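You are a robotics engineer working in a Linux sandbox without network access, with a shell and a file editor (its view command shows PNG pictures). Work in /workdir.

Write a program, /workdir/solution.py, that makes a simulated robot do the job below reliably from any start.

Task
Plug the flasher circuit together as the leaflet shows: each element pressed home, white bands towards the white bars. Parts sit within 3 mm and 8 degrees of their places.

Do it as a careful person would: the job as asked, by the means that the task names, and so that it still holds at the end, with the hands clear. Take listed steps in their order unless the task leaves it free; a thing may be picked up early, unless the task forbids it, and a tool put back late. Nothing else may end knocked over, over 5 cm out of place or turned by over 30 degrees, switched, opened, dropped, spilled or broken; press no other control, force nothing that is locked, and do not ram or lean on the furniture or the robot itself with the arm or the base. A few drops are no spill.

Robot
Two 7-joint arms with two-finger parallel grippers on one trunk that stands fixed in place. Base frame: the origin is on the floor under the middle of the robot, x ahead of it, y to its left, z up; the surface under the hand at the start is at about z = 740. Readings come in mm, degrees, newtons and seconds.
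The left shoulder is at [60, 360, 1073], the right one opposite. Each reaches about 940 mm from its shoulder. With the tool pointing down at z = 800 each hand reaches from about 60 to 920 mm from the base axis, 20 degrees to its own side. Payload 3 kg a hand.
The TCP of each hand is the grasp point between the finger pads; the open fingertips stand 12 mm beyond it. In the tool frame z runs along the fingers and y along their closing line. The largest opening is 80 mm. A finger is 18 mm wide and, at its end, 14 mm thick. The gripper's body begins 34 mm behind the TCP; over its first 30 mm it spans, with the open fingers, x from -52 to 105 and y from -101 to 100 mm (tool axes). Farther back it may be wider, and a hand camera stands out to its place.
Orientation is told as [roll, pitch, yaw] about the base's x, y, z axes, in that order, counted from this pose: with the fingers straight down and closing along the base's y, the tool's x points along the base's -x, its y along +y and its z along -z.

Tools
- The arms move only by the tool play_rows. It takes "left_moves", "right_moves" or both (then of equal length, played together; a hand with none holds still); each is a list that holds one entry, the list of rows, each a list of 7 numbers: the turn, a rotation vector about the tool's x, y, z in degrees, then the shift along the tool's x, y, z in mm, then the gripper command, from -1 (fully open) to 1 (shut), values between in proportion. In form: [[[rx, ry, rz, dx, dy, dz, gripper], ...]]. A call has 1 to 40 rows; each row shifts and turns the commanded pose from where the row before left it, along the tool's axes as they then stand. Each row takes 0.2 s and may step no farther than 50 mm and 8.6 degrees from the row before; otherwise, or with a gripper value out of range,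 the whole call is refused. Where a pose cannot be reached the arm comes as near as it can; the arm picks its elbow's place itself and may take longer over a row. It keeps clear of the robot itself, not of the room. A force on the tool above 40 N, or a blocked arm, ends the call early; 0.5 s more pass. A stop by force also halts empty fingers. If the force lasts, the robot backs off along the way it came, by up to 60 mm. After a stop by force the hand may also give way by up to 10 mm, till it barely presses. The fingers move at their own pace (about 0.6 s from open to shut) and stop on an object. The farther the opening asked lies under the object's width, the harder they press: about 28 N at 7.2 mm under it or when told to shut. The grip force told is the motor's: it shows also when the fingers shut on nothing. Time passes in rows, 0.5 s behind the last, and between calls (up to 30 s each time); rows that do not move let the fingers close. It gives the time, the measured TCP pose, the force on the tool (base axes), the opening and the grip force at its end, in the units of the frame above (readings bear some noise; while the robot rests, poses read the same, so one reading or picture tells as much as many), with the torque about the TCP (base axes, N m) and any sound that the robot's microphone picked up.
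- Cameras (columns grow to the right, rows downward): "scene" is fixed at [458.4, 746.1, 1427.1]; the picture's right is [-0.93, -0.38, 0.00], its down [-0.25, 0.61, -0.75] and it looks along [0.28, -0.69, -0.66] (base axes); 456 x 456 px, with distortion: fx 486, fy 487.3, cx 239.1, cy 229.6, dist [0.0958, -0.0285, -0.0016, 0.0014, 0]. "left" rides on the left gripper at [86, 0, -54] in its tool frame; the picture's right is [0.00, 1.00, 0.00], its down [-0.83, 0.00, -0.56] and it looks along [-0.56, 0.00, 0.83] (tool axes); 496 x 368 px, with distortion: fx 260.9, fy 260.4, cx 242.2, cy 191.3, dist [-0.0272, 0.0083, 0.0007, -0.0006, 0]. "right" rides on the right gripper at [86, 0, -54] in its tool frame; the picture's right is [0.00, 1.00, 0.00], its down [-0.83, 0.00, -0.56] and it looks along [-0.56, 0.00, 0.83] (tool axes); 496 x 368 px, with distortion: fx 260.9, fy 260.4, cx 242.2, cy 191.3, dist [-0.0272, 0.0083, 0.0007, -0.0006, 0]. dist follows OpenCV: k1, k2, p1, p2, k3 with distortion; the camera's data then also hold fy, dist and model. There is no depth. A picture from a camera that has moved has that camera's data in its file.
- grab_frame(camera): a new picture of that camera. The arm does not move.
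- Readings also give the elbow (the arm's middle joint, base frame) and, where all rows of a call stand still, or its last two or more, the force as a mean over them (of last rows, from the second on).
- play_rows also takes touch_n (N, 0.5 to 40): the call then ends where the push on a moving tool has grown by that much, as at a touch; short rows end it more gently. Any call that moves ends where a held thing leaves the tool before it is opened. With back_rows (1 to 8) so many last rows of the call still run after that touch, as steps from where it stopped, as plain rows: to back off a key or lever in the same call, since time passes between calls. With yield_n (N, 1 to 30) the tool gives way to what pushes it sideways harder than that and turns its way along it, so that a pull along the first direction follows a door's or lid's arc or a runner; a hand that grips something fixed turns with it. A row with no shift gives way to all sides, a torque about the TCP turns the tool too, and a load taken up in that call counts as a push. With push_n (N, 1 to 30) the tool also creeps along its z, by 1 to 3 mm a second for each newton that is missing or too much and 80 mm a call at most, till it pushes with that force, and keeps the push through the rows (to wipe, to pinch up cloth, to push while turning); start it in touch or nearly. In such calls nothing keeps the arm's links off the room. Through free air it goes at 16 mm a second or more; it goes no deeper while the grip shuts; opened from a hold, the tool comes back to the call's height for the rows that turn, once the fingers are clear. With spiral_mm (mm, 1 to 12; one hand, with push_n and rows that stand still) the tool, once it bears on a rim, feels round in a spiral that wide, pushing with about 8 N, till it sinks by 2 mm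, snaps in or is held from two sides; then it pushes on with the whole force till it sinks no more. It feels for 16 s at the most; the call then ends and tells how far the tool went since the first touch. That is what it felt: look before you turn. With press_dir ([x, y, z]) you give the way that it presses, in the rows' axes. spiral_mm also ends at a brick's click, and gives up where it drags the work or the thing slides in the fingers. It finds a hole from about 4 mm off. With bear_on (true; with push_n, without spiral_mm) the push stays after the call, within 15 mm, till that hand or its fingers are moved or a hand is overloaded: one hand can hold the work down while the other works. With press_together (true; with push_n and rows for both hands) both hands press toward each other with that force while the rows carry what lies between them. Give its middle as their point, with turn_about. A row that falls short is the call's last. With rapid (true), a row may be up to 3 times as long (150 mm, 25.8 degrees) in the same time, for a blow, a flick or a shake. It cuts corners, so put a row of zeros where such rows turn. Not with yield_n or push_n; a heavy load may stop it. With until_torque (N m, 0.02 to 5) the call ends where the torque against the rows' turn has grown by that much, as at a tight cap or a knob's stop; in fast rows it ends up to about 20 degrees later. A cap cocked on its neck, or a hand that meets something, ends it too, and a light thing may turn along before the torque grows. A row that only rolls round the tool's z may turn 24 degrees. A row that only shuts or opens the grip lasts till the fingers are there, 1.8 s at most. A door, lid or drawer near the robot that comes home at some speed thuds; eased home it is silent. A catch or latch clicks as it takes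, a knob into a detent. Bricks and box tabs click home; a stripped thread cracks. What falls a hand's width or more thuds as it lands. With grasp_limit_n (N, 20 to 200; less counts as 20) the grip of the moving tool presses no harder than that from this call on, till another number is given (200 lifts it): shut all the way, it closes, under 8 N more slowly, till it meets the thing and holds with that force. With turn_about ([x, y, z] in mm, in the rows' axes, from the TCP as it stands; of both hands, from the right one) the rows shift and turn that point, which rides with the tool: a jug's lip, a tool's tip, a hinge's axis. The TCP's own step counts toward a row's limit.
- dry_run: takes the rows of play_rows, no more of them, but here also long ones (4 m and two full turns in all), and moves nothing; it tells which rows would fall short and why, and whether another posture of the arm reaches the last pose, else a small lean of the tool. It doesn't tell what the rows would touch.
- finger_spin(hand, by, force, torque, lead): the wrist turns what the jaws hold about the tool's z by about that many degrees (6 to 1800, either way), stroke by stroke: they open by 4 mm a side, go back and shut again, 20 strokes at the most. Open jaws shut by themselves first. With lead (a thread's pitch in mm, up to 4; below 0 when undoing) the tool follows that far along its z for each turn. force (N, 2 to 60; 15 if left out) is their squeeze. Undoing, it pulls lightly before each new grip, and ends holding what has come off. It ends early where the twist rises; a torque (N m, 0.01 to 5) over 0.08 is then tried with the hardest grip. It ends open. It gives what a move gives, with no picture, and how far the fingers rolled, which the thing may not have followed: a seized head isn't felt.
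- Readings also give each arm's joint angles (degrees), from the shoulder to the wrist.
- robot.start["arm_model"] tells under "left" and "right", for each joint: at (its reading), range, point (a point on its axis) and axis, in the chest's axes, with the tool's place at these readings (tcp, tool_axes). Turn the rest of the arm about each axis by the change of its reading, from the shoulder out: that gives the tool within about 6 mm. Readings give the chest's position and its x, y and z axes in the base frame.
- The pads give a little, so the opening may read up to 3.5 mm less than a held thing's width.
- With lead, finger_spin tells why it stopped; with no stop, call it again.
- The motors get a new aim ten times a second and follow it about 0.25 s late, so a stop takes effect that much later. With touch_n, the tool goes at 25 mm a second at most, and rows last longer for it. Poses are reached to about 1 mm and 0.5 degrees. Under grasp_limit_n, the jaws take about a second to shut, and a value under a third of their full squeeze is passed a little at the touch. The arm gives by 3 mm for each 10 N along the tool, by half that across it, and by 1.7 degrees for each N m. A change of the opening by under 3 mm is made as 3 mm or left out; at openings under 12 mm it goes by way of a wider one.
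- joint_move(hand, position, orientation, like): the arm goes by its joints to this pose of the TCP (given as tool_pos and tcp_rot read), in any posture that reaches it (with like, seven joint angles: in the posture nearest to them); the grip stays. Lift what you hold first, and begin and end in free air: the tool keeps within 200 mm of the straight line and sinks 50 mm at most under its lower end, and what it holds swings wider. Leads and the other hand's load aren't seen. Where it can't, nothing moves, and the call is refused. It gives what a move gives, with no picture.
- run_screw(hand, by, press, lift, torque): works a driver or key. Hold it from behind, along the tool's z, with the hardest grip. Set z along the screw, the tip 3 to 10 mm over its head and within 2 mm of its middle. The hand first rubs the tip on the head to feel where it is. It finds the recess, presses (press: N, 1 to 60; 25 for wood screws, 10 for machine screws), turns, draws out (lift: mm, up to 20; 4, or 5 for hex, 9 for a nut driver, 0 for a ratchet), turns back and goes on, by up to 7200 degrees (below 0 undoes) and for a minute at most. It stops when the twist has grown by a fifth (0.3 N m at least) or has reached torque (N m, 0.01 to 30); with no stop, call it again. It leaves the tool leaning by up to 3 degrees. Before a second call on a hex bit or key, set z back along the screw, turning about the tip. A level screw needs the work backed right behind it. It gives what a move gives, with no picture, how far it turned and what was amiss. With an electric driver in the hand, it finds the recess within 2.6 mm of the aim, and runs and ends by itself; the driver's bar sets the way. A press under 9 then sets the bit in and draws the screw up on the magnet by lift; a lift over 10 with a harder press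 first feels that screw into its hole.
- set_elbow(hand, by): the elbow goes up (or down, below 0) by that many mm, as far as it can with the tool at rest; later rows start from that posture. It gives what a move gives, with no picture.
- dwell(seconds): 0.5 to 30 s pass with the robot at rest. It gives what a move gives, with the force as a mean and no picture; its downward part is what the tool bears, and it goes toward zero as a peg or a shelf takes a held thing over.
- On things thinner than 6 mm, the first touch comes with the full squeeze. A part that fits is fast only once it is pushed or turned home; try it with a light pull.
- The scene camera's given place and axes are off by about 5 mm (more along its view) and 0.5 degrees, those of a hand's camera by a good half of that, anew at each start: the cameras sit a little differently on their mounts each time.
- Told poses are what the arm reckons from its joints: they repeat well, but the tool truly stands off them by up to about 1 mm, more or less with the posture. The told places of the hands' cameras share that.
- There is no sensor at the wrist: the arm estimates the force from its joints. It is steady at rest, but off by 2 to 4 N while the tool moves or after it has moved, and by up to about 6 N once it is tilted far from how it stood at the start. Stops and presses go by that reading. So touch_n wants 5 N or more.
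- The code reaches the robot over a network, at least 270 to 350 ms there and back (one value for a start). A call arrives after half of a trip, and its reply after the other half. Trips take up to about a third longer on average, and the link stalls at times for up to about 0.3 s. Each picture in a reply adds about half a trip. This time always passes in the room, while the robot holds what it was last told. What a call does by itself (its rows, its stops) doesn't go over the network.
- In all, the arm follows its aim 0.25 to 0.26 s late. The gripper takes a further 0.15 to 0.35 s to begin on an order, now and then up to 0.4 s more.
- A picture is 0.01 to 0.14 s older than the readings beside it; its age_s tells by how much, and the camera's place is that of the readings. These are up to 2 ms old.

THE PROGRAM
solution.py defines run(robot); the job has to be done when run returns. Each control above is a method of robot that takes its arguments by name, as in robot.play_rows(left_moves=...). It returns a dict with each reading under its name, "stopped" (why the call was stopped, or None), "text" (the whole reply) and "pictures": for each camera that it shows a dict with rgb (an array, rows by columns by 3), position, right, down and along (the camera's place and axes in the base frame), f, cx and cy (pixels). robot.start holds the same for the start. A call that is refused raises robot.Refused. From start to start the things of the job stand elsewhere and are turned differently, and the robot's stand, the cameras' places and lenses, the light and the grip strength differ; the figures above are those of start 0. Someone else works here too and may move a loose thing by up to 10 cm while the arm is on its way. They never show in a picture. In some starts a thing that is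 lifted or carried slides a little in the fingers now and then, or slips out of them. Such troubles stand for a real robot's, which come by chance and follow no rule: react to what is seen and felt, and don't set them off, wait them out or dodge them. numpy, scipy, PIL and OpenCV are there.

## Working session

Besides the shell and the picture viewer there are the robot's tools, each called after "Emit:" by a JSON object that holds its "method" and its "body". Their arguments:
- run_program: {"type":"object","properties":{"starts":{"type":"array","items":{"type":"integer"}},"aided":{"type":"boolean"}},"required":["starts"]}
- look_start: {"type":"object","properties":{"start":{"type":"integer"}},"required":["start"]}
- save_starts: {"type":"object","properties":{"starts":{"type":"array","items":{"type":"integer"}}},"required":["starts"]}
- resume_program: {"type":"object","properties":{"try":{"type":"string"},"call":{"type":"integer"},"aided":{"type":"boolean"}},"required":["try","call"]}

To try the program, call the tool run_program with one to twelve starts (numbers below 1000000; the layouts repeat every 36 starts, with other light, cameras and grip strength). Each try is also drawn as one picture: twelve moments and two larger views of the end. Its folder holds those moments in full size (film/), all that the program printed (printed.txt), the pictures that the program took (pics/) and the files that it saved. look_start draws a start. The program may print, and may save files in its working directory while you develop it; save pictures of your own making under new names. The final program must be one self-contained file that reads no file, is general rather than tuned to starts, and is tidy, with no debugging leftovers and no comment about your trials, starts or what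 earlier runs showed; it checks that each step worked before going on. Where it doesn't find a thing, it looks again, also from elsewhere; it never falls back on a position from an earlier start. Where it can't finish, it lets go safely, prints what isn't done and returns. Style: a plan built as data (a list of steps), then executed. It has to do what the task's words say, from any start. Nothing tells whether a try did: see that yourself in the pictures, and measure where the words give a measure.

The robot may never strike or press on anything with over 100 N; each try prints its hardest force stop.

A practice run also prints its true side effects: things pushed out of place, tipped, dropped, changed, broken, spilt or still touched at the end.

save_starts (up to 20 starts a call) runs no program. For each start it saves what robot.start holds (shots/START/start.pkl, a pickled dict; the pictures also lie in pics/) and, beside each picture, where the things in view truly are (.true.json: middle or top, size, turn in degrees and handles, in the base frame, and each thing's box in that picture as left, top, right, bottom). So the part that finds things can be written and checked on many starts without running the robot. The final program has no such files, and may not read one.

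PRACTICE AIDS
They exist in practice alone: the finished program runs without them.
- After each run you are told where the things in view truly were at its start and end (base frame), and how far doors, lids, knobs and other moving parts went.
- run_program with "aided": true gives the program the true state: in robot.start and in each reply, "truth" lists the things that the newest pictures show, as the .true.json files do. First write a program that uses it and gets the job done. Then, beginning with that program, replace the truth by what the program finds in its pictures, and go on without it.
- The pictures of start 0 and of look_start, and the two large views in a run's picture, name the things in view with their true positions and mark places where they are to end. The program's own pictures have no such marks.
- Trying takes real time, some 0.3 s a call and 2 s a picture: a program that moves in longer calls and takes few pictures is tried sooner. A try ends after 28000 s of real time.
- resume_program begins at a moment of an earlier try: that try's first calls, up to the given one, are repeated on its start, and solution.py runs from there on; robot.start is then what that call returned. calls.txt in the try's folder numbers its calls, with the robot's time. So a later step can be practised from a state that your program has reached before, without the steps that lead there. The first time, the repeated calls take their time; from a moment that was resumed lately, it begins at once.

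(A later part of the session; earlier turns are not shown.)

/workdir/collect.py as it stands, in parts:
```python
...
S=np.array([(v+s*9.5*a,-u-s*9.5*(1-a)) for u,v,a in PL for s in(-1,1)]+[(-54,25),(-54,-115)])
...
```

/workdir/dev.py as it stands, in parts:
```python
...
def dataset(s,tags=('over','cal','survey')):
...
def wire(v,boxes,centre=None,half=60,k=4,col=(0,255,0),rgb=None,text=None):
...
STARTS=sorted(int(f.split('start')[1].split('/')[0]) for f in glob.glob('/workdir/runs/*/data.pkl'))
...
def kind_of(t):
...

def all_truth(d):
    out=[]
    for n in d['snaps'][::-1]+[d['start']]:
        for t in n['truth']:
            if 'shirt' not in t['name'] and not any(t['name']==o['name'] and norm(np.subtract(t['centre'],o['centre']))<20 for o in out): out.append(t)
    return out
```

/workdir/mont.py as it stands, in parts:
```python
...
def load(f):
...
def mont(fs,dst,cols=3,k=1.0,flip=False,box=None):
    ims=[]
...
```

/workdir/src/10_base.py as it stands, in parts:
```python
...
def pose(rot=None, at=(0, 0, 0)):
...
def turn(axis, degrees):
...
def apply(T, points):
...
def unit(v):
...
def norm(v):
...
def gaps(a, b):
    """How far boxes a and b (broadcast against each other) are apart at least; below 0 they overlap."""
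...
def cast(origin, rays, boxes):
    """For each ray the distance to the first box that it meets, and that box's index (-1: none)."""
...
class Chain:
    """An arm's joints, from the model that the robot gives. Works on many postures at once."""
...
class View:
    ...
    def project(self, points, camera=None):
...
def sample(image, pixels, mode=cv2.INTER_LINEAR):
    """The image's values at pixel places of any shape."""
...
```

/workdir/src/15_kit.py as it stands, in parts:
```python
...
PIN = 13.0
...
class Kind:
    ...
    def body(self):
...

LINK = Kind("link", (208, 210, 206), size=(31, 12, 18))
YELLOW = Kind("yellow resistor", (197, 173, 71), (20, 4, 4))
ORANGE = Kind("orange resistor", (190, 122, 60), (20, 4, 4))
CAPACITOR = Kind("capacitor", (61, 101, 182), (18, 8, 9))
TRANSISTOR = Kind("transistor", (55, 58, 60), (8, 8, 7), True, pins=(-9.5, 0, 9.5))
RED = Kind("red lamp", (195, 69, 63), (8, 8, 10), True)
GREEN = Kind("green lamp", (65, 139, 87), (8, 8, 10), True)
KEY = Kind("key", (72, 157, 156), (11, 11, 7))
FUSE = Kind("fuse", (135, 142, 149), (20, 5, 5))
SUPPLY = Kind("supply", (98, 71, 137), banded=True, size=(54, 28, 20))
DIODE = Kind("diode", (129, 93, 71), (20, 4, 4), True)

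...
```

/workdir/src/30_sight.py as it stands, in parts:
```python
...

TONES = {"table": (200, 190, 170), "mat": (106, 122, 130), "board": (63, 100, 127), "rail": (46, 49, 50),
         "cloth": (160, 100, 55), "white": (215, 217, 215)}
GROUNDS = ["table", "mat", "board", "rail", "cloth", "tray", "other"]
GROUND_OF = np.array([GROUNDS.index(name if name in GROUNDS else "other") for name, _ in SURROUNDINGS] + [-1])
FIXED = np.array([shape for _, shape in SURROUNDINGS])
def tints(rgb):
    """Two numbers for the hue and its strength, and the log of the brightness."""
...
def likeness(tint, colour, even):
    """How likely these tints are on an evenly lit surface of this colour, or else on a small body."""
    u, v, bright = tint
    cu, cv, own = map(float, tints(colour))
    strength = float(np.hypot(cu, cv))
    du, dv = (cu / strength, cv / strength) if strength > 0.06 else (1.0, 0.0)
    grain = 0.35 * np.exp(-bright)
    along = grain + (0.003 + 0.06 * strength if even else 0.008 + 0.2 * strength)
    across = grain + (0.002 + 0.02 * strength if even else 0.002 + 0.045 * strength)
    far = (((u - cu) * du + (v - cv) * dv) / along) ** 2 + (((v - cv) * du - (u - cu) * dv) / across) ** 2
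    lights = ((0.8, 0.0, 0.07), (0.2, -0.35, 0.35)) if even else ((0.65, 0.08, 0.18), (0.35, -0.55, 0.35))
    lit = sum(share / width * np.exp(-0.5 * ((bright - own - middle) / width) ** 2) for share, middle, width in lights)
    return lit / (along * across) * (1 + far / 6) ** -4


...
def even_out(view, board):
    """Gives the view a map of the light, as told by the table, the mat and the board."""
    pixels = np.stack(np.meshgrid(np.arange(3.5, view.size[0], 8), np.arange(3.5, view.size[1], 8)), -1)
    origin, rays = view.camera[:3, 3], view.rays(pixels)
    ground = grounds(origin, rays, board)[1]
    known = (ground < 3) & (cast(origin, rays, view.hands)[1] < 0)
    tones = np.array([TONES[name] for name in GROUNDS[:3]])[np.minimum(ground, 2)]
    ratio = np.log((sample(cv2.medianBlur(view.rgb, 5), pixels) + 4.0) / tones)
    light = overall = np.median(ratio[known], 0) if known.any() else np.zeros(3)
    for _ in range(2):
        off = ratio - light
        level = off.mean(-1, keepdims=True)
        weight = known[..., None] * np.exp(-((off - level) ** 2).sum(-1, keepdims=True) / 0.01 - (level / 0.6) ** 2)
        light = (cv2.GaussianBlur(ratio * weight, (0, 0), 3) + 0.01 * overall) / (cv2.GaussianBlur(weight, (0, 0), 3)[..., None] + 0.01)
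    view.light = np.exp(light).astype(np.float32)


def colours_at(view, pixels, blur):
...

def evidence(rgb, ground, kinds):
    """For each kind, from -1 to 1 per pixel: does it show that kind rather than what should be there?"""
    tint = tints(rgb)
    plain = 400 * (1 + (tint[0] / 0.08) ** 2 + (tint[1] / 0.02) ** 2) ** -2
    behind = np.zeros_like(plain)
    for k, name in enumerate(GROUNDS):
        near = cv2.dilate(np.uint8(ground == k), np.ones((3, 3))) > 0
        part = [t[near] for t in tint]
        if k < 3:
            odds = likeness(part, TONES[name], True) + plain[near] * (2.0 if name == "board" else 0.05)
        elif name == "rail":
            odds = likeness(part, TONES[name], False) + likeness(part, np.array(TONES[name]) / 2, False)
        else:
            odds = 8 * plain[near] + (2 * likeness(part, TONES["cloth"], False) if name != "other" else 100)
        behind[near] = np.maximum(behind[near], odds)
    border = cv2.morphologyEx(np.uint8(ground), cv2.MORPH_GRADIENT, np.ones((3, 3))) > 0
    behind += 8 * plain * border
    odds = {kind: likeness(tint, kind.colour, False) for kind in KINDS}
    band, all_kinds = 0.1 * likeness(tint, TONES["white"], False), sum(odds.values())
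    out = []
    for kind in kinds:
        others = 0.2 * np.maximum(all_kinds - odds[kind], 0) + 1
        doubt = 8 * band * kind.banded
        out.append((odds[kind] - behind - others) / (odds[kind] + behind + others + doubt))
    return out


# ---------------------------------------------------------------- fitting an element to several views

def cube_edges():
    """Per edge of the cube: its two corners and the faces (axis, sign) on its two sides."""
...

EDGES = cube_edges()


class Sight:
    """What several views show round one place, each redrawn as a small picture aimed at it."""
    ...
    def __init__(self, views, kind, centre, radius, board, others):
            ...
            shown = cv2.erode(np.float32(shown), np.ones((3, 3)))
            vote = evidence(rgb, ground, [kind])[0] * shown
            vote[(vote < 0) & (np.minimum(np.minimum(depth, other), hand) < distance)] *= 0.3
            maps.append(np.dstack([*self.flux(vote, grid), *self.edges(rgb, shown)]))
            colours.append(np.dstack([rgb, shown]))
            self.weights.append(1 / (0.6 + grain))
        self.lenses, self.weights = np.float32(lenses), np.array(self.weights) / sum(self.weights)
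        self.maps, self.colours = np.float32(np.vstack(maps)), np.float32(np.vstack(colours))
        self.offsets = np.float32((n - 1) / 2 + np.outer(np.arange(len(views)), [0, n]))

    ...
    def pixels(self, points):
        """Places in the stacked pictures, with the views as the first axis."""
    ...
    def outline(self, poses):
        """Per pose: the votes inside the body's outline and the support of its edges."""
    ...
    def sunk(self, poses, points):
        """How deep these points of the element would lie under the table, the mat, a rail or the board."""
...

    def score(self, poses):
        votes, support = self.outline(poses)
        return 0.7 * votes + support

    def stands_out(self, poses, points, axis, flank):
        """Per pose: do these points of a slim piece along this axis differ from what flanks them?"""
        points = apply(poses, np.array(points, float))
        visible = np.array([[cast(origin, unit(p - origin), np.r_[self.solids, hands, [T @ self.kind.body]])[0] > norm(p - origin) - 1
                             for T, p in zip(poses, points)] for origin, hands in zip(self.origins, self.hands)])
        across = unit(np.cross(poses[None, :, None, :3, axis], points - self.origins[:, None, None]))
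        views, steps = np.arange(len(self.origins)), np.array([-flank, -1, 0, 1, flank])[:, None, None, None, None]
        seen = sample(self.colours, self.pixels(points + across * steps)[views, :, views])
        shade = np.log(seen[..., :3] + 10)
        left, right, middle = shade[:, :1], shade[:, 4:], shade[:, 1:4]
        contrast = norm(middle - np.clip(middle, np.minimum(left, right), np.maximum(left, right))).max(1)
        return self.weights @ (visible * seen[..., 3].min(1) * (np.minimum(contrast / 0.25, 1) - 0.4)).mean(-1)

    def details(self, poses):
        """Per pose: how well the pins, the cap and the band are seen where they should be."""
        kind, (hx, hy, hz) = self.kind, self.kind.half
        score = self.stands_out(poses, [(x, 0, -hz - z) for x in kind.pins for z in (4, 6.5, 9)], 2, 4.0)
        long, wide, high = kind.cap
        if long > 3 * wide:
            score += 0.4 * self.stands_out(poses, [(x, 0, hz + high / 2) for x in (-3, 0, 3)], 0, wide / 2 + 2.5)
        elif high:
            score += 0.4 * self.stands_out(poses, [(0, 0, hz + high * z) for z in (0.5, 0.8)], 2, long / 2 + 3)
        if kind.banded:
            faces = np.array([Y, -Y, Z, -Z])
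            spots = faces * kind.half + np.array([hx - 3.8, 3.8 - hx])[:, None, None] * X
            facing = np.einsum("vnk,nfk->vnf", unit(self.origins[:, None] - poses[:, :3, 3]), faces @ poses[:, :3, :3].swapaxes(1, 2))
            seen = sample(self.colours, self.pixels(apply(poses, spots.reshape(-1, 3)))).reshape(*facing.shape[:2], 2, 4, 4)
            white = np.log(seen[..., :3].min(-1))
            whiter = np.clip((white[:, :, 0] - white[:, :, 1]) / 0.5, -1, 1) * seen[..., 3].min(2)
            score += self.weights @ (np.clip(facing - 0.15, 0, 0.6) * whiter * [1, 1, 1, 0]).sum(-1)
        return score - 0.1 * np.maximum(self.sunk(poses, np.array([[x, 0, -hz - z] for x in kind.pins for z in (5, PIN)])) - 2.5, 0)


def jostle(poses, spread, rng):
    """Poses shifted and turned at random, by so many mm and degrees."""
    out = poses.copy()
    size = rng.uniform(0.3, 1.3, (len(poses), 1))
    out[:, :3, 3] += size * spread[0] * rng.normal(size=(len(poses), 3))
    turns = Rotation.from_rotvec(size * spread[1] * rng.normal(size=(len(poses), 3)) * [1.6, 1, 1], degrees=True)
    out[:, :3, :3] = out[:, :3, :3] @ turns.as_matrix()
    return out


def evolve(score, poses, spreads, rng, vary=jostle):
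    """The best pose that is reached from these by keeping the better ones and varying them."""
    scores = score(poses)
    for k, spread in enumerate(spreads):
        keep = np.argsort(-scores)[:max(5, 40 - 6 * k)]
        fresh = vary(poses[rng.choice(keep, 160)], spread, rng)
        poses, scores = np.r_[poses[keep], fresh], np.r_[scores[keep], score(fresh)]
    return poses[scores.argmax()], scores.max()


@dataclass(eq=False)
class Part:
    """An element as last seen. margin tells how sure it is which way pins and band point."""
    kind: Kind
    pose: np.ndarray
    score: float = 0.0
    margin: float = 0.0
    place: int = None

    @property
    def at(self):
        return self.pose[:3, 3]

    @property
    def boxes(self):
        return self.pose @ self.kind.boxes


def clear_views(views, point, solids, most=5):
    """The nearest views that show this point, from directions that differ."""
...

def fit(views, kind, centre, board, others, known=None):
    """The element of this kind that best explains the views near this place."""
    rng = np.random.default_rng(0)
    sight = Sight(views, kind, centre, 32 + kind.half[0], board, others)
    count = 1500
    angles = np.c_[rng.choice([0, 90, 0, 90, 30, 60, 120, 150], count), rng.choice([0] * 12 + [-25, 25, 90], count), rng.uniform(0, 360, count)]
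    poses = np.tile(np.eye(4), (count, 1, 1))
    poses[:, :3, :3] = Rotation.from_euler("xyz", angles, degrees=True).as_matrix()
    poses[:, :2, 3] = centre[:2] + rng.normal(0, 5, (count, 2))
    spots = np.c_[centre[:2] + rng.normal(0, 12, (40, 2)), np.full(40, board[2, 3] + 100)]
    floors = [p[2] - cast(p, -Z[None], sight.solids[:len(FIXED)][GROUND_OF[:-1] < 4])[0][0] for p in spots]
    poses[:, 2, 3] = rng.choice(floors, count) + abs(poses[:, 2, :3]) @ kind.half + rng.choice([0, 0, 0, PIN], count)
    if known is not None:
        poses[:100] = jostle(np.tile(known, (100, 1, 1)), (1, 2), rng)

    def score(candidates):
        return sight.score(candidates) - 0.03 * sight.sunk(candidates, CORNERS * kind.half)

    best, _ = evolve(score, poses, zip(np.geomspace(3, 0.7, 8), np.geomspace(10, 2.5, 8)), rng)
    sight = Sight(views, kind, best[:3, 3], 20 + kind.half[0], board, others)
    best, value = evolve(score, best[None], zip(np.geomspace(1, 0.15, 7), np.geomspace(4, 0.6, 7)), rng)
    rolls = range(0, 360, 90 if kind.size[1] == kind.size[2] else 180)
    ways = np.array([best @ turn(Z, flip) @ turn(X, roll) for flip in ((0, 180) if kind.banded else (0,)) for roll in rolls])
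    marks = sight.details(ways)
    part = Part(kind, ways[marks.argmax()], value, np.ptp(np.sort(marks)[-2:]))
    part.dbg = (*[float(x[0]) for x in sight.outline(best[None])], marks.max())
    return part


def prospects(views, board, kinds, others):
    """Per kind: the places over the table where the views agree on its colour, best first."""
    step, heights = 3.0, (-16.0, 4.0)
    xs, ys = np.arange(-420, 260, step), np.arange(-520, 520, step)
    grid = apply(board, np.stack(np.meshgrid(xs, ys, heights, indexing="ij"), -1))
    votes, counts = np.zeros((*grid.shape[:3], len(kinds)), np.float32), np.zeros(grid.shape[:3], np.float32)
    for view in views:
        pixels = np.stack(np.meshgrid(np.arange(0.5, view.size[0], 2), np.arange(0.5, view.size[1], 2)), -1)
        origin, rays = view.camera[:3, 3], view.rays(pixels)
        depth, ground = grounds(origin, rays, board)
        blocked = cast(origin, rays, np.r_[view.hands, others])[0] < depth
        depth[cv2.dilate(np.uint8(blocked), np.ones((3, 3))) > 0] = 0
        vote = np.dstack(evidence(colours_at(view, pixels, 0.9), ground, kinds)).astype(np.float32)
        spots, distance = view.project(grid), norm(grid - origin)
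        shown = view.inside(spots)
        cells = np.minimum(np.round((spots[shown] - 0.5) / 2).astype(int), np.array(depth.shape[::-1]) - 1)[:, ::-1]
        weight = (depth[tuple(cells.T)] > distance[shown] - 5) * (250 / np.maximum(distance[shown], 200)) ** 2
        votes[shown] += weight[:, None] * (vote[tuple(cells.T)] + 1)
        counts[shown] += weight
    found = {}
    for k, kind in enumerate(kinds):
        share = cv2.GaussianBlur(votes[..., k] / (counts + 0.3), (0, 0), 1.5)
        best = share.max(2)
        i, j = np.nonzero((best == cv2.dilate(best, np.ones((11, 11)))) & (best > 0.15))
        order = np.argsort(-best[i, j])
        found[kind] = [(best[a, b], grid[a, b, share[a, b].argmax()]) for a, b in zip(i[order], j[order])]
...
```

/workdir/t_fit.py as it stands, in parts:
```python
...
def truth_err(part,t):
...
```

```bash
cd /workdir; python3 - <<'E'
s=open('src/30_sight.py').read()
s=s.replace('"mat": (106, 122, 130), "board": (63, 100, 127)','"mat": (116, 128, 132), "board": (73, 104, 127)')
s=s.replace("weight = known[..., None] * np.exp(","weight = (known * np.where(ground == 2, 0.3, 1))[..., None] * np.exp(")
i=s.index('    def score(self, poses):');j=s.index('    def stands_out(')
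s=s[:i]+'''    def band(self, poses):
        """Per pose and long face (+y, -y, +z, -z): how much whiter the band's place is than the body beside it."""
        half = self.kind.half
        faces = np.array([Y, -Y, Z, -Z])
        spots = (faces[:, None] + np.cross(faces, X)[:, None] * [[-0.7], [0], [0.7]]) * half
        spots = spots + (half[0] - np.array([2.6, 5.0, 8.0]))[:, None, None, None] * X
        facing = np.einsum("vnk,nfk->vnf", unit(self.origins[:, None] - poses[:, :3, 3]), faces @ poses[:, :3, :3].swapaxes(1, 2))
        seen = sample(self.whites, self.pixels(apply(poses, spots.reshape(-1, 3)))).reshape(*facing.shape[:2], 3, 4, 3, 2)
        white, shown = seen[..., 0], seen[:, :, 1, :, :, 1]
        whiter = (np.clip((white[:, :, 0] + white[:, :, 1]) / 2 - white[:, :, 2], -0.6, 0.9) * shown).mean(-1)
        return np.tensordot(self.weights, np.clip(facing - 0.15, 0, 0.6) * whiter, 1)

    def score(self, poses):
        votes, support = self.outline(poses)
        return 0.7 * votes + support + (0.25 * self.band(poses).sum(1) if self.kind.banded else 0)

'''+s[j:]
i=s.index("        if kind.banded:\n            faces");j=s.index("        return score - 0.1 * np.maximum(self.sunk(")
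s=s[:i]+'''        if kind.banded:
            score += self.band(poses) @ [1, 1, 1, -0.5]
'''+s[j:]
s=s.replace('''        self.offsets = np.float32(''','''        self.whites = np.dstack([np.log(self.colours[..., :3].min(2) + 5), self.colours[..., 3]])
        self.offsets = np.float32(''')
s=s.replace('''        if long > 3 * wide:
            score += 0.4 * self.stands_out(poses, [(x, 0, hz + high / 2) for x in (-3, 0, 3)], 0, wide / 2 + 2.5)
        elif high:
            score += 0.4 * self''','''        if long > 1.5 * wide:
            score += 0.6 * self.stands_out(poses, [(x, 0, hz + 0.6 * high + 0.1) for x in (-3, 0, 3)], 0, max(wide, high) / 2 + 2.5)
        elif high:
            score += 0.4 * self''')
s=s.replace("> norm(p - origin) - 1\n","> norm(p - origin) - 0.2\n")
i=s.index('def jostle(');j=s.index('@dataclass(eq=False)\nclass Part')
s=s[:i]+'''def jostle(poses, spread, rng):
    """Poses shifted and turned at random, by so many mm and degrees."""
    out = poses.copy()
    size = rng.uniform(0.3, 1.3, (len(poses), 1))
    out[:, :3, 3] += size * spread[0] * rng.normal(size=(len(poses), 3))
    turns = Rotation.from_rotvec(size * spread[1] * rng.normal(size=(len(poses), 3)) * [1.6, 1, 1], degrees=True)
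    out[:, :3, :3] = out[:, :3, :3] @ turns.as_matrix()
    return out


def evolve(score, herds, spreads, brood, rng, vary=jostle):
    """Improves each herd of poses by varying its best ones. Gives each herd's best pose and its score."""
    rows = np.arange(len(herds))[:, None]
    scores = score(herds.reshape(-1, 4, 4)).reshape(len(herds), -1)
    for spread in spreads:
        keep = np.argsort(-scores, 1)[:, :5]
        parents = herds[rows, keep[:, rng.integers(keep.shape[1], size=brood)]]
        fresh = vary(parents.reshape(-1, 4, 4), spread, rng)
        herds = np.concatenate([herds[rows, keep], fresh.reshape(parents.shape)], 1)
        scores = np.c_[scores[rows, keep], score(fresh).reshape(len(herds), -1)]
    return herds[rows[:, 0], scores.argmax(1)], scores.max(1)


'''+s[j:]
i=s.index('def fit(');j=s.index('def prospects(')
s=s[:i]+'''def fit(views, kind, centre, board, others, known=None):
    """The element of this kind that best explains the views near this place."""
    rng = np.random.default_rng(0)
    sight = Sight(views, kind, centre, 32 + kind.half[0], board, others)
    supports = board @ FIXED[GROUND_OF[:-1] < 5]

    def score(candidates):
        return sight.score(candidates) - 0.03 * sight.sunk(candidates, CORNERS * kind.half)

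    def oriented(body, value):
        rolls = range(0, 360, 90 if kind.size[1] == kind.size[2] else 180)
        ways = np.array([body @ turn(Z, flip) @ turn(X, roll) for flip in ((0, 180) if kind.banded else (0,)) for roll in rolls])
        afloat = gaps((ways[:, None] @ kind.boxes)[:, :, None], supports).min((1, 2))
        marks = sight.details(ways) - 0.05 * np.maximum(afloat - 2, 0)
        part = Part(kind, ways[marks.argmax()], value + 0.3 * marks.max(), np.ptp(np.sort(marks)[-2:]))
        part.dbg = (*[float(x[0]) for x in sight.outline(body[None])], marks.max())
        return part

    herds, count = 8, 2400
    yaws = (np.arange(count) // (count // herds) % 4 + rng.random(count)) * 45 + rng.choice([0, 180], count)
    angles = np.c_[rng.choice([0, 90, 0, 90, 30, 60, 120, 150], count), rng.choice([0] * 12 + [-25, 25, 90], count), yaws]
    poses = np.tile(np.eye(4), (count, 1, 1))
    poses[:, :3, :3] = Rotation.from_euler("xyz", angles, degrees=True).as_matrix()
    poses[:, :2, 3] = centre[:2] + rng.normal(0, 6, (count, 2))
    spots = np.c_[centre[:2] + rng.normal(0, 8, (20, 2)), np.full(20, board[2, 3] + 100)]
    floors = [p[2] - cast(p, -Z[None], supports)[0][0] for p in spots]
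    poses[:, 2, 3] = rng.choice(floors, count) + abs(poses[:, 2, :3]) @ kind.half + PIN * (np.arange(count) >= count / 2) * rng.random(count) ** 0.5
    if known is not None:
        poses[:count // herds] = jostle(np.tile(known, (count // herds, 1, 1)), (1, 2), rng)
    bodies, values = evolve(score, poses.reshape(herds, -1, 4, 4), zip(np.geomspace(3.5, 0.7, 10), np.geomspace(12, 2.5, 10)), 45, rng)
    rough = max((oriented(bodies[k], values[k]) for k in np.argsort(-values)[:3]), key=lambda part: part.score)
    sight = Sight(views, kind, rough.at, 22 + kind.half[0], board, others)
    bodies, values = evolve(score, rough.pose[None, None], zip(np.geomspace(1.5, 0.15, 9), np.geomspace(5, 0.6, 9)), 120, rng)
    return oriented(bodies[0], values[0])


'''+s[j:]
s=s.replace("xs, ys = np.arange(-420, 260, step)","xs, ys = np.arange(-380, 250, step)")
s=s.replace("        best = share.max(2)\n","        best = share.max(2) * ((xs[:, None] < 172) | (abs(ys) > 205))\n")
open('src/30_sight.py','w').write(s)
s=open('src/15_kit.py').read()
s=s.replace('(208, 210, 206), size','(208, 210, 206), (20, 2, 0), size').replace('(18, 8, 9)','(18, 7, 9)')
open('src/15_kit.py','w').write(s)
E
cat > t.py <<'E'
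from t_fit import *
out={}
for s in STARTS[::2]:
    B,V,T,st=dataset(s)
    for v in V: even_out(v,B)
    for t in T:
        k=kind_of(t);c=np.array(t['centre']);vs=clear_views(V,c,B@FIXED);p=fit(vs,k,c,B,np.zeros((0,4,4)))
        for f in (X,-X,Y,-Y,Z,-Z):
            n=p.pose[:3,:3]@f
            if n[2]<.8: continue
            P=apply(p.pose,f*k.half+np.array([[-12,0,0],[-11,0,0],[-13,0,0]])*(1-abs(f[0])))
            for v in vs: out.setdefault(k.name,[]).append(colours_at(v,v.project(P),.8).mean(0))
for n,a in out.items():
    a=np.array(a);t=np.array(tints(a));print(n,np.median(a,0).round(),(np.percentile(t,[10,50,90],axis=1).T*[[100],[100],[1]]).round(1).tolist())
E
python3 t.py
```

```text
Traceback (most recent call last):
  File "/workdir/t.py", line 7, in <module>
    k=kind_of(t);c=np.array(t['centre']);vs=clear_views(V,c,B@FIXED);p=fit(vs,k,c,B,np.zeros((0,4,4)))
                                                                       ~~~^^^^^^^^^^^^^^^^^^^^^^^^^^^^
  File "/workdir/src/30_sight.py", line 300, in fit
    sight = Sight(views, kind, centre, 32 + kind.half[0], board, others)
                                            ^^^^^^^^^
AttributeError: 'NoneType' object has no attribute 'half'
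```

```bash
cd /workdir; sed -i "s/if 'shirt' not in t\['name'\] and/if kind_of(t) and/" dev.py; python3 t.py
```

```text
supply [113.  80. 146.] [[-8.3, -7.2, -4.5], [-13.2, -11.9, -8.7], [4.6, 4.7, 4.9]]
fuse [170. 175. 176.] [[-1.4, -1.1, -0.4], [-0.0, 0.1, 0.4], [5.0, 5.2, 5.3]]
key [ 72. 157. 153.] [[-18.5, -15.3, -10.0], [6.4, 9.9, 11.6], [4.7, 4.8, 5.1]]
diode [137.  95.  69.] [[11.8, 16.0, 18.0], [-2.7, -2.5, -2.0], [4.4, 4.6, 4.8]]
yellow resistor [240. 199.  76.] [[18.4, 21.8, 24.4], [4.8, 6.8, 7.7], [5.1, 5.1, 5.2]]
orange resistor [238. 142.  66.] [[21.4, 27.6, 29.5], [-3.1, -2.3, -1.1], [4.9, 5.0, 5.2]]
red lamp [205.  72.  64.] [[19.0, 29.8, 34.1], [-17.6, -15.4, -10.2], [4.6, 4.8, 5.0]]
green lamp [ 86. 180. 105.] [[-4.9, -3.7, -2.6], [13.4, 18.5, 22.3], [4.7, 4.8, 5.0]]
capacitor [ 76. 118. 203.] [[-25.6, -22.8, -14.1], [-5.7, -5.2, -2.0], [4.7, 4.9, 5.1]]
transistor [65. 65. 63.] [[-0.1, 0.8, 2.4], [-0.3, 0.1, 0.4], [4.0, 4.2, 4.3]]
link [232. 229. 222.] [[-0.7, 1.5, 2.2], [0.3, 0.4, 0.6], [5.3, 5.4, 5.6]]
```

```bash
cd /workdir; python3 - <<'E'
s=open('src/15_kit.py').read()
for a,b in [('(208, 210, 206)','(230, 228, 223)'),('(197, 173, 71)','(240, 199, 76)'),('(190, 122, 60)','(238, 142, 66)'),('(61, 101, 182)','(74, 117, 203)'),('(55, 58, 60)','(65, 65, 64)'),('(195, 69, 63)','(205, 72, 64)'),('(65, 139, 87)','(86, 180, 105)'),('(72, 157, 156)','(72, 157, 153)'),('(135, 142, 149)','(168, 174, 176)'),('(98, 71, 137)','(113, 80, 146)'),('(129, 93, 71)','(137, 95, 69)')]:
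    assert a in s; s=s.replace(a,b)
open('src/15_kit.py','w').write(s)
s=open('src/30_sight.py').read()
s=s.replace("((0.65, 0.08, 0.18), (0.35, -0.55, 0.35))","((0.6, -0.03, 0.16), (0.4, -0.65, 0.35))").replace('"white": (215, 217, 215)','"white": (235, 233, 230)').replace('"rail": (46, 49, 50)','"rail": (60, 61, 60)')
open('src/30_sight.py','w').write(s)
E
export OMP_NUM_THREADS=1; time (python3 t_pro.py 0 1 2 3 4 5 10 11 & python3 t_pro.py 13 14 15 19 25 30 31 34; wait); python3 t_rows.py
```

```text
missed 10 orange resistor [array([  88.4 , -335.11,  -15.2 ])]
link 32 true score [0.4  0.69 0.93] false [0.67 0.67 0.65] err [0.73 1.16]
    2 rank 1 w1.62 sc0.73 m0.64 [0.38 0.36 0.37] err5.5 tilt7 [-285. -267.  -19.] 3
  F    34 rank 8 w1.06 sc0.67 m0.16 [0.59 0.24 0.04] err135.3 tilt7 [193. 192. -12.] 3
  F    5 rank 7 w1.23 sc0.67 m0.47 [0.48 0.27 0.22] err355.8 tilt29 [ 189. -191.  -17.] 5
yellow resistor 32 true score [1.09 1.14 1.25] false [] err [0.62 1.03]
orange resistor 32 true score [0.79 0.91 1.04] false [0.71 0.71 0.71] err [0.58 1.16]
  F    4 rank 2 w1.77 sc0.71 m0.13 [ 0.78  0.21 -0.16] err272.1 tilt-79 [-54. 369.  12.] 5
  F    15 rank 1 w1.72 sc0.71 m0.04 [ 0.76  0.22 -0.14] err302.1 tilt-79 [-35. 369.  10.] 5
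capacitor 33 true score [1.05 1.1  1.18] false [] err [0.74 1.15]
    0 rank 0 w1.87 sc1.05 m0.06 [0.84 0.41 0.18] err0.9 tilt1 [ 118. -199.   -1.] 5
transistor 33 true score [0.72 0.8  1.01] false [0.42 0.34 0.32] err [0.72 1.46]
    15 rank 0 w1.65 sc0.95 m0.08 [0.46 0.4  0.62] err0.9 tilt-0 [ 175. -300.  -16.] 4
    10 rank 0 w1.69 sc0.77 m0.11 [0.4  0.3  0.48] err1.2 tilt2 [ 184. -322.  -18.] 5
red lamp 16 true score [1.1  1.16 1.25] false [] err [1.08 1.55]
green lamp 16 true score [1.25 1.3  1.43] false [-0.16] err [0.74 1.53]
key 17 true score [0.98 1.06 1.12] false [] err [0.92 1.35]
fuse 22 true score [0.72 0.77 0.83] false [0.51 0.43 0.42] err [0.79 1.12]
supply 18 true score [0.9  1.04 1.17] false [] err [0.79 1.13]
    4 rank 0 w1.84 sc1.07 m0.07 [0.67 0.4  0.59] err0.8 tilt-2 [189. 235. -13.] 5
    5 rank 0 w1.84 sc0.90 m0.05 [0.55 0.42 0.18] err1.2 tilt-1 [183. 259. -10.] 5
diode 16 true score [1.03 1.06 1.16] false [0.67 0.64 0.64] err [0.88 1.31]
real	4m27.554s
user	8m41.450s
sys	0m2.863s
```

```bash
cd /workdir; cat > t.py <<'E'
from dev import *
ims=[]
for s in (4,15,10,2):
    B,V,T,st=dataset(s);S=B@FIXED
    for i in (8,9,10): ims.append(cv2.resize(wire(V[i],S[-2:],k=1),None,fx=.75,fy=.75,interpolation=cv2.INTER_AREA))
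    ims.append(cv2.resize(wire(V[22],S[-2:],k=1),None,fx=.75,fy=.75,interpolation=cv2.INTER_AREA))
mont(ims,'v/a.png',4)
E
python3 t.py
```

```text
(no output)
```

View /workdir/v/a.png

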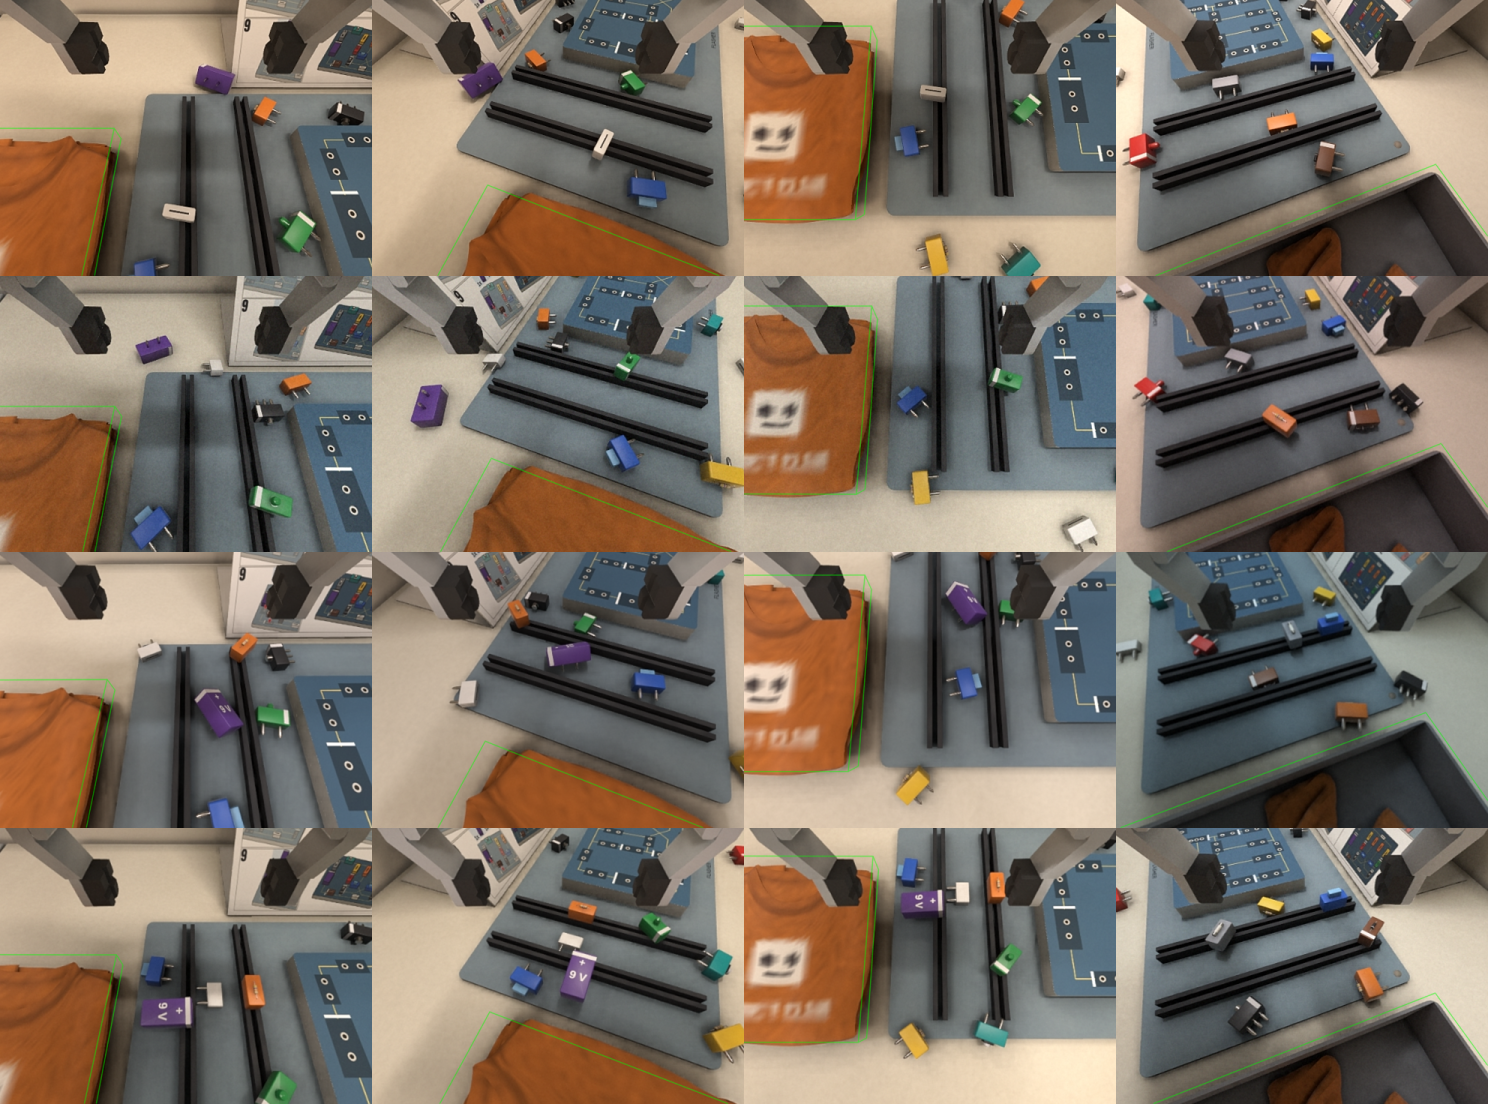

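```bash
cd /workdir; python3 - <<'E'
s=open('src/30_sight.py').read()
i=s.index('def evidence(');j=s.index("# ---------------------------------------------------------------- fitting an element")
s=s[:i]+'''def evidence(rgb, ground, kinds):
    """For each kind, from -1 to 1 per pixel: does it show that kind rather than what should be there?"""
    tint = tints(rgb)
    odds = {kind: likeness(tint, kind.colour, False) for kind in KINDS}
    plain = 400 * (1 + (tint[0] / 0.08) ** 2 + (tint[1] / 0.02) ** 2) ** -2
    behind = np.zeros_like(plain)
    for k, name in enumerate(GROUNDS):
        near = cv2.dilate(np.uint8(ground == k), np.ones((3, 3))) > 0
        if k < 3:
            expected = likeness([t[near] for t in tint], TONES[name], True) + plain[near] * (2.0 if name == "board" else 0.05)
        else:
            expected = sum(odds[kind][near] for kind in LOOKALIKES[name]) + (name != "rail") * (4 * plain[near] + 30)
        behind[near] = np.maximum(behind[near], expected)
    border = cv2.morphologyEx(np.uint8(ground), cv2.MORPH_GRADIENT, np.ones((3, 3))) > 0
    behind += 8 * plain * border
    all_kinds, out = sum(odds.values()), []
    for kind in kinds:
        others = 0.2 * np.maximum(all_kinds - odds[kind], 0) + 1
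        out.append((odds[kind] - behind - others) / (odds[kind] + behind + others + odds[LINK] * kind.banded))
    return out


'''+s[j:]
s=s.replace('''"board": (73, 104, 127), "rail": (60, 61, 60),
         "cloth": (160, 100, 55), "white": (235, 233, 230)}
GROUNDS = ["table", "mat", "board", "rail", "cloth", "tray", "other"]''','''"board": (73, 104, 127)}
LOOKALIKES = {"rail": [TRANSISTOR], "cloth": [ORANGE, DIODE, LINK], "tray": [ORANGE, DIODE, FUSE, TRANSISTOR],
              "other": [LINK, FUSE, TRANSISTOR]}
GROUNDS = [*TONES, *LOOKALIKES]''')
s=s.replace('''    margin: float = 0.0
    place: int = None
''','''    margin: float = 0.0
    since: int = 0
''')
s+='''

def boxes_of(parts):
    return np.concatenate([np.zeros((0, 4, 4))] + [part.boxes for part in parts])


def search(views, board, wanted, known):
    """The wanted elements (a list of kinds) as far as the views show them apart from the known ones."""
    kinds = sorted(set(wanted), key=lambda kind: -norm(np.array(tints(kind.colour)[:2])) - kind.banded)
    hints, found = prospects(views, board, kinds, boxes_of(known)), []
    for kind in kinds:
        fits, count = [], wanted.count(kind)
        for strength, at in hints[kind][:count + 5]:
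            taken = known + found + [part for part in fits if part.score > CREDIBLE]
            if strength < 0.8 or sum(part.score > CERTAIN for part in fits) >= count:
                break
            nearby = boxes_of(part for part in known + found if norm(part.at - at) < 120)
            chosen = clear_views(views, at, np.r_[board @ FIXED, nearby])
            if len(chosen) >= 2 and all(norm((part.at - at)[:2]) > 15 for part in taken):
                fits.append(fit(chosen, kind, at, board, nearby))
        for part in sorted(fits, key=lambda part: -part.score):
            if count and part.score > CREDIBLE and all(norm(other.at - part.at) > 13 for other in known + found):
                found.append(part)
                count -= 1
    return found
'''
s=s.replace("EDGES = cube_edges()\n","EDGES = cube_edges()\nCREDIBLE, CERTAIN = 0.5, 0.72\n")
open('src/30_sight.py','w').write(s)
E
cat > t_search.py <<'E'
from t_fit import *
for s in map(int,sys.argv[1:]):
    B,V,T,st=dataset(s);t0=time.time()
    for v in V: even_out(v,B)
    P=search(V,B,[k for k,*_ in LEAFLET],[]);o=[]
    for p in P:
        e=min((truth_err(p,t) for t in T if kind_of(t) is p.kind),key=lambda e:norm(e[0]))
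        if norm(e[0])>2.2 or abs(e[1])>5 or p.score<.72 or p.margin<.1: o.append(f'{p.kind.name} sc{p.score:.2f} m{p.margin:.2f} e{norm(e[0]):.1f} t{e[1]:.0f} {apply(inv(B),p.at).round()}')
    print(s,len(P),f'{time.time()-t0:.0f}s',o,flush=True)
    pickle.dump([(p.kind.name,p.pose) for p in P],open(f'parts{s}.pkl','wb'))
E
export OMP_NUM_THREADS=1; time (python3 t_search.py 0 1 2 3 4 5 10 11 & python3 t_search.py 13 14 15 19 25 30 31 34; wait); python3 -c "
from dev import *
st=pickle.load(open('shots/0/start.pkl','rb'));c=Chain(st,'left');print(c.points,c.tool[:3,3],np.degrees(c.low),np.degrees(c.high))"
```

```text
0 16 16s ['capacitor sc1.05 m0.05 e0.8 t1 [ 118. -199.   -1.]']
13 15 18s []
14 16 15s []
1 16 20s ['transistor sc1.04 m0.20 e2.7 t3 [  77. -284.   -2.]']
2 16 14s ['link sc0.73 m0.64 e5.5 t7 [-285. -267.  -19.]']
15 16 17s ['transistor sc0.96 m0.08 e0.9 t-0 [ 175. -300.  -17.]', 'link sc0.69 m0.58 e1.2 t-0 [174. 232. -20.]']
3 16 16s []
19 16 17s ['link sc0.56 m0.59 e0.6 t-1 [-176. -251.  -24.]']
4 16 15s ['supply sc1.08 m0.07 e0.8 t-1 [189. 235. -13.]', 'fuse sc0.57 m0.22 e0.3 t-0 [ -30. -161.  -15.]']
25 16 15s []
5 16 13s ['supply sc0.91 m0.06 e1.3 t-2 [183. 259. -10.]']
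30 16 12s []
10 16 13s []
31 16 13s []
34 16 14s ['transistor sc0.75 m0.35 e1.4 t6 [ 20. 211.  -1.]']
11 16 16s ['link sc0.69 m0.89 e1.1 t-3 [-164.   57.  -21.]']
[[  59.96  360.02 1073.  ]
 [  59.96  360.02 1073.  ]
 [ -25.55  378.69 1376.6 ]
 [  48.76  350.92 1399.3 ]
 [ 386.81  235.25 1236.3 ]
 [ 386.81  235.25 1236.3 ]
 [ 470.52  207.69 1129.4 ]] [ 470.52  207.69 1029.4 ] [-164.  -99. -164.    6. -164.  -33. -209.] [164.  99. 164. 174. 164. 179. 119.]
real	2m6.369s
user	4m6.655s
sys	0m2.171s
```

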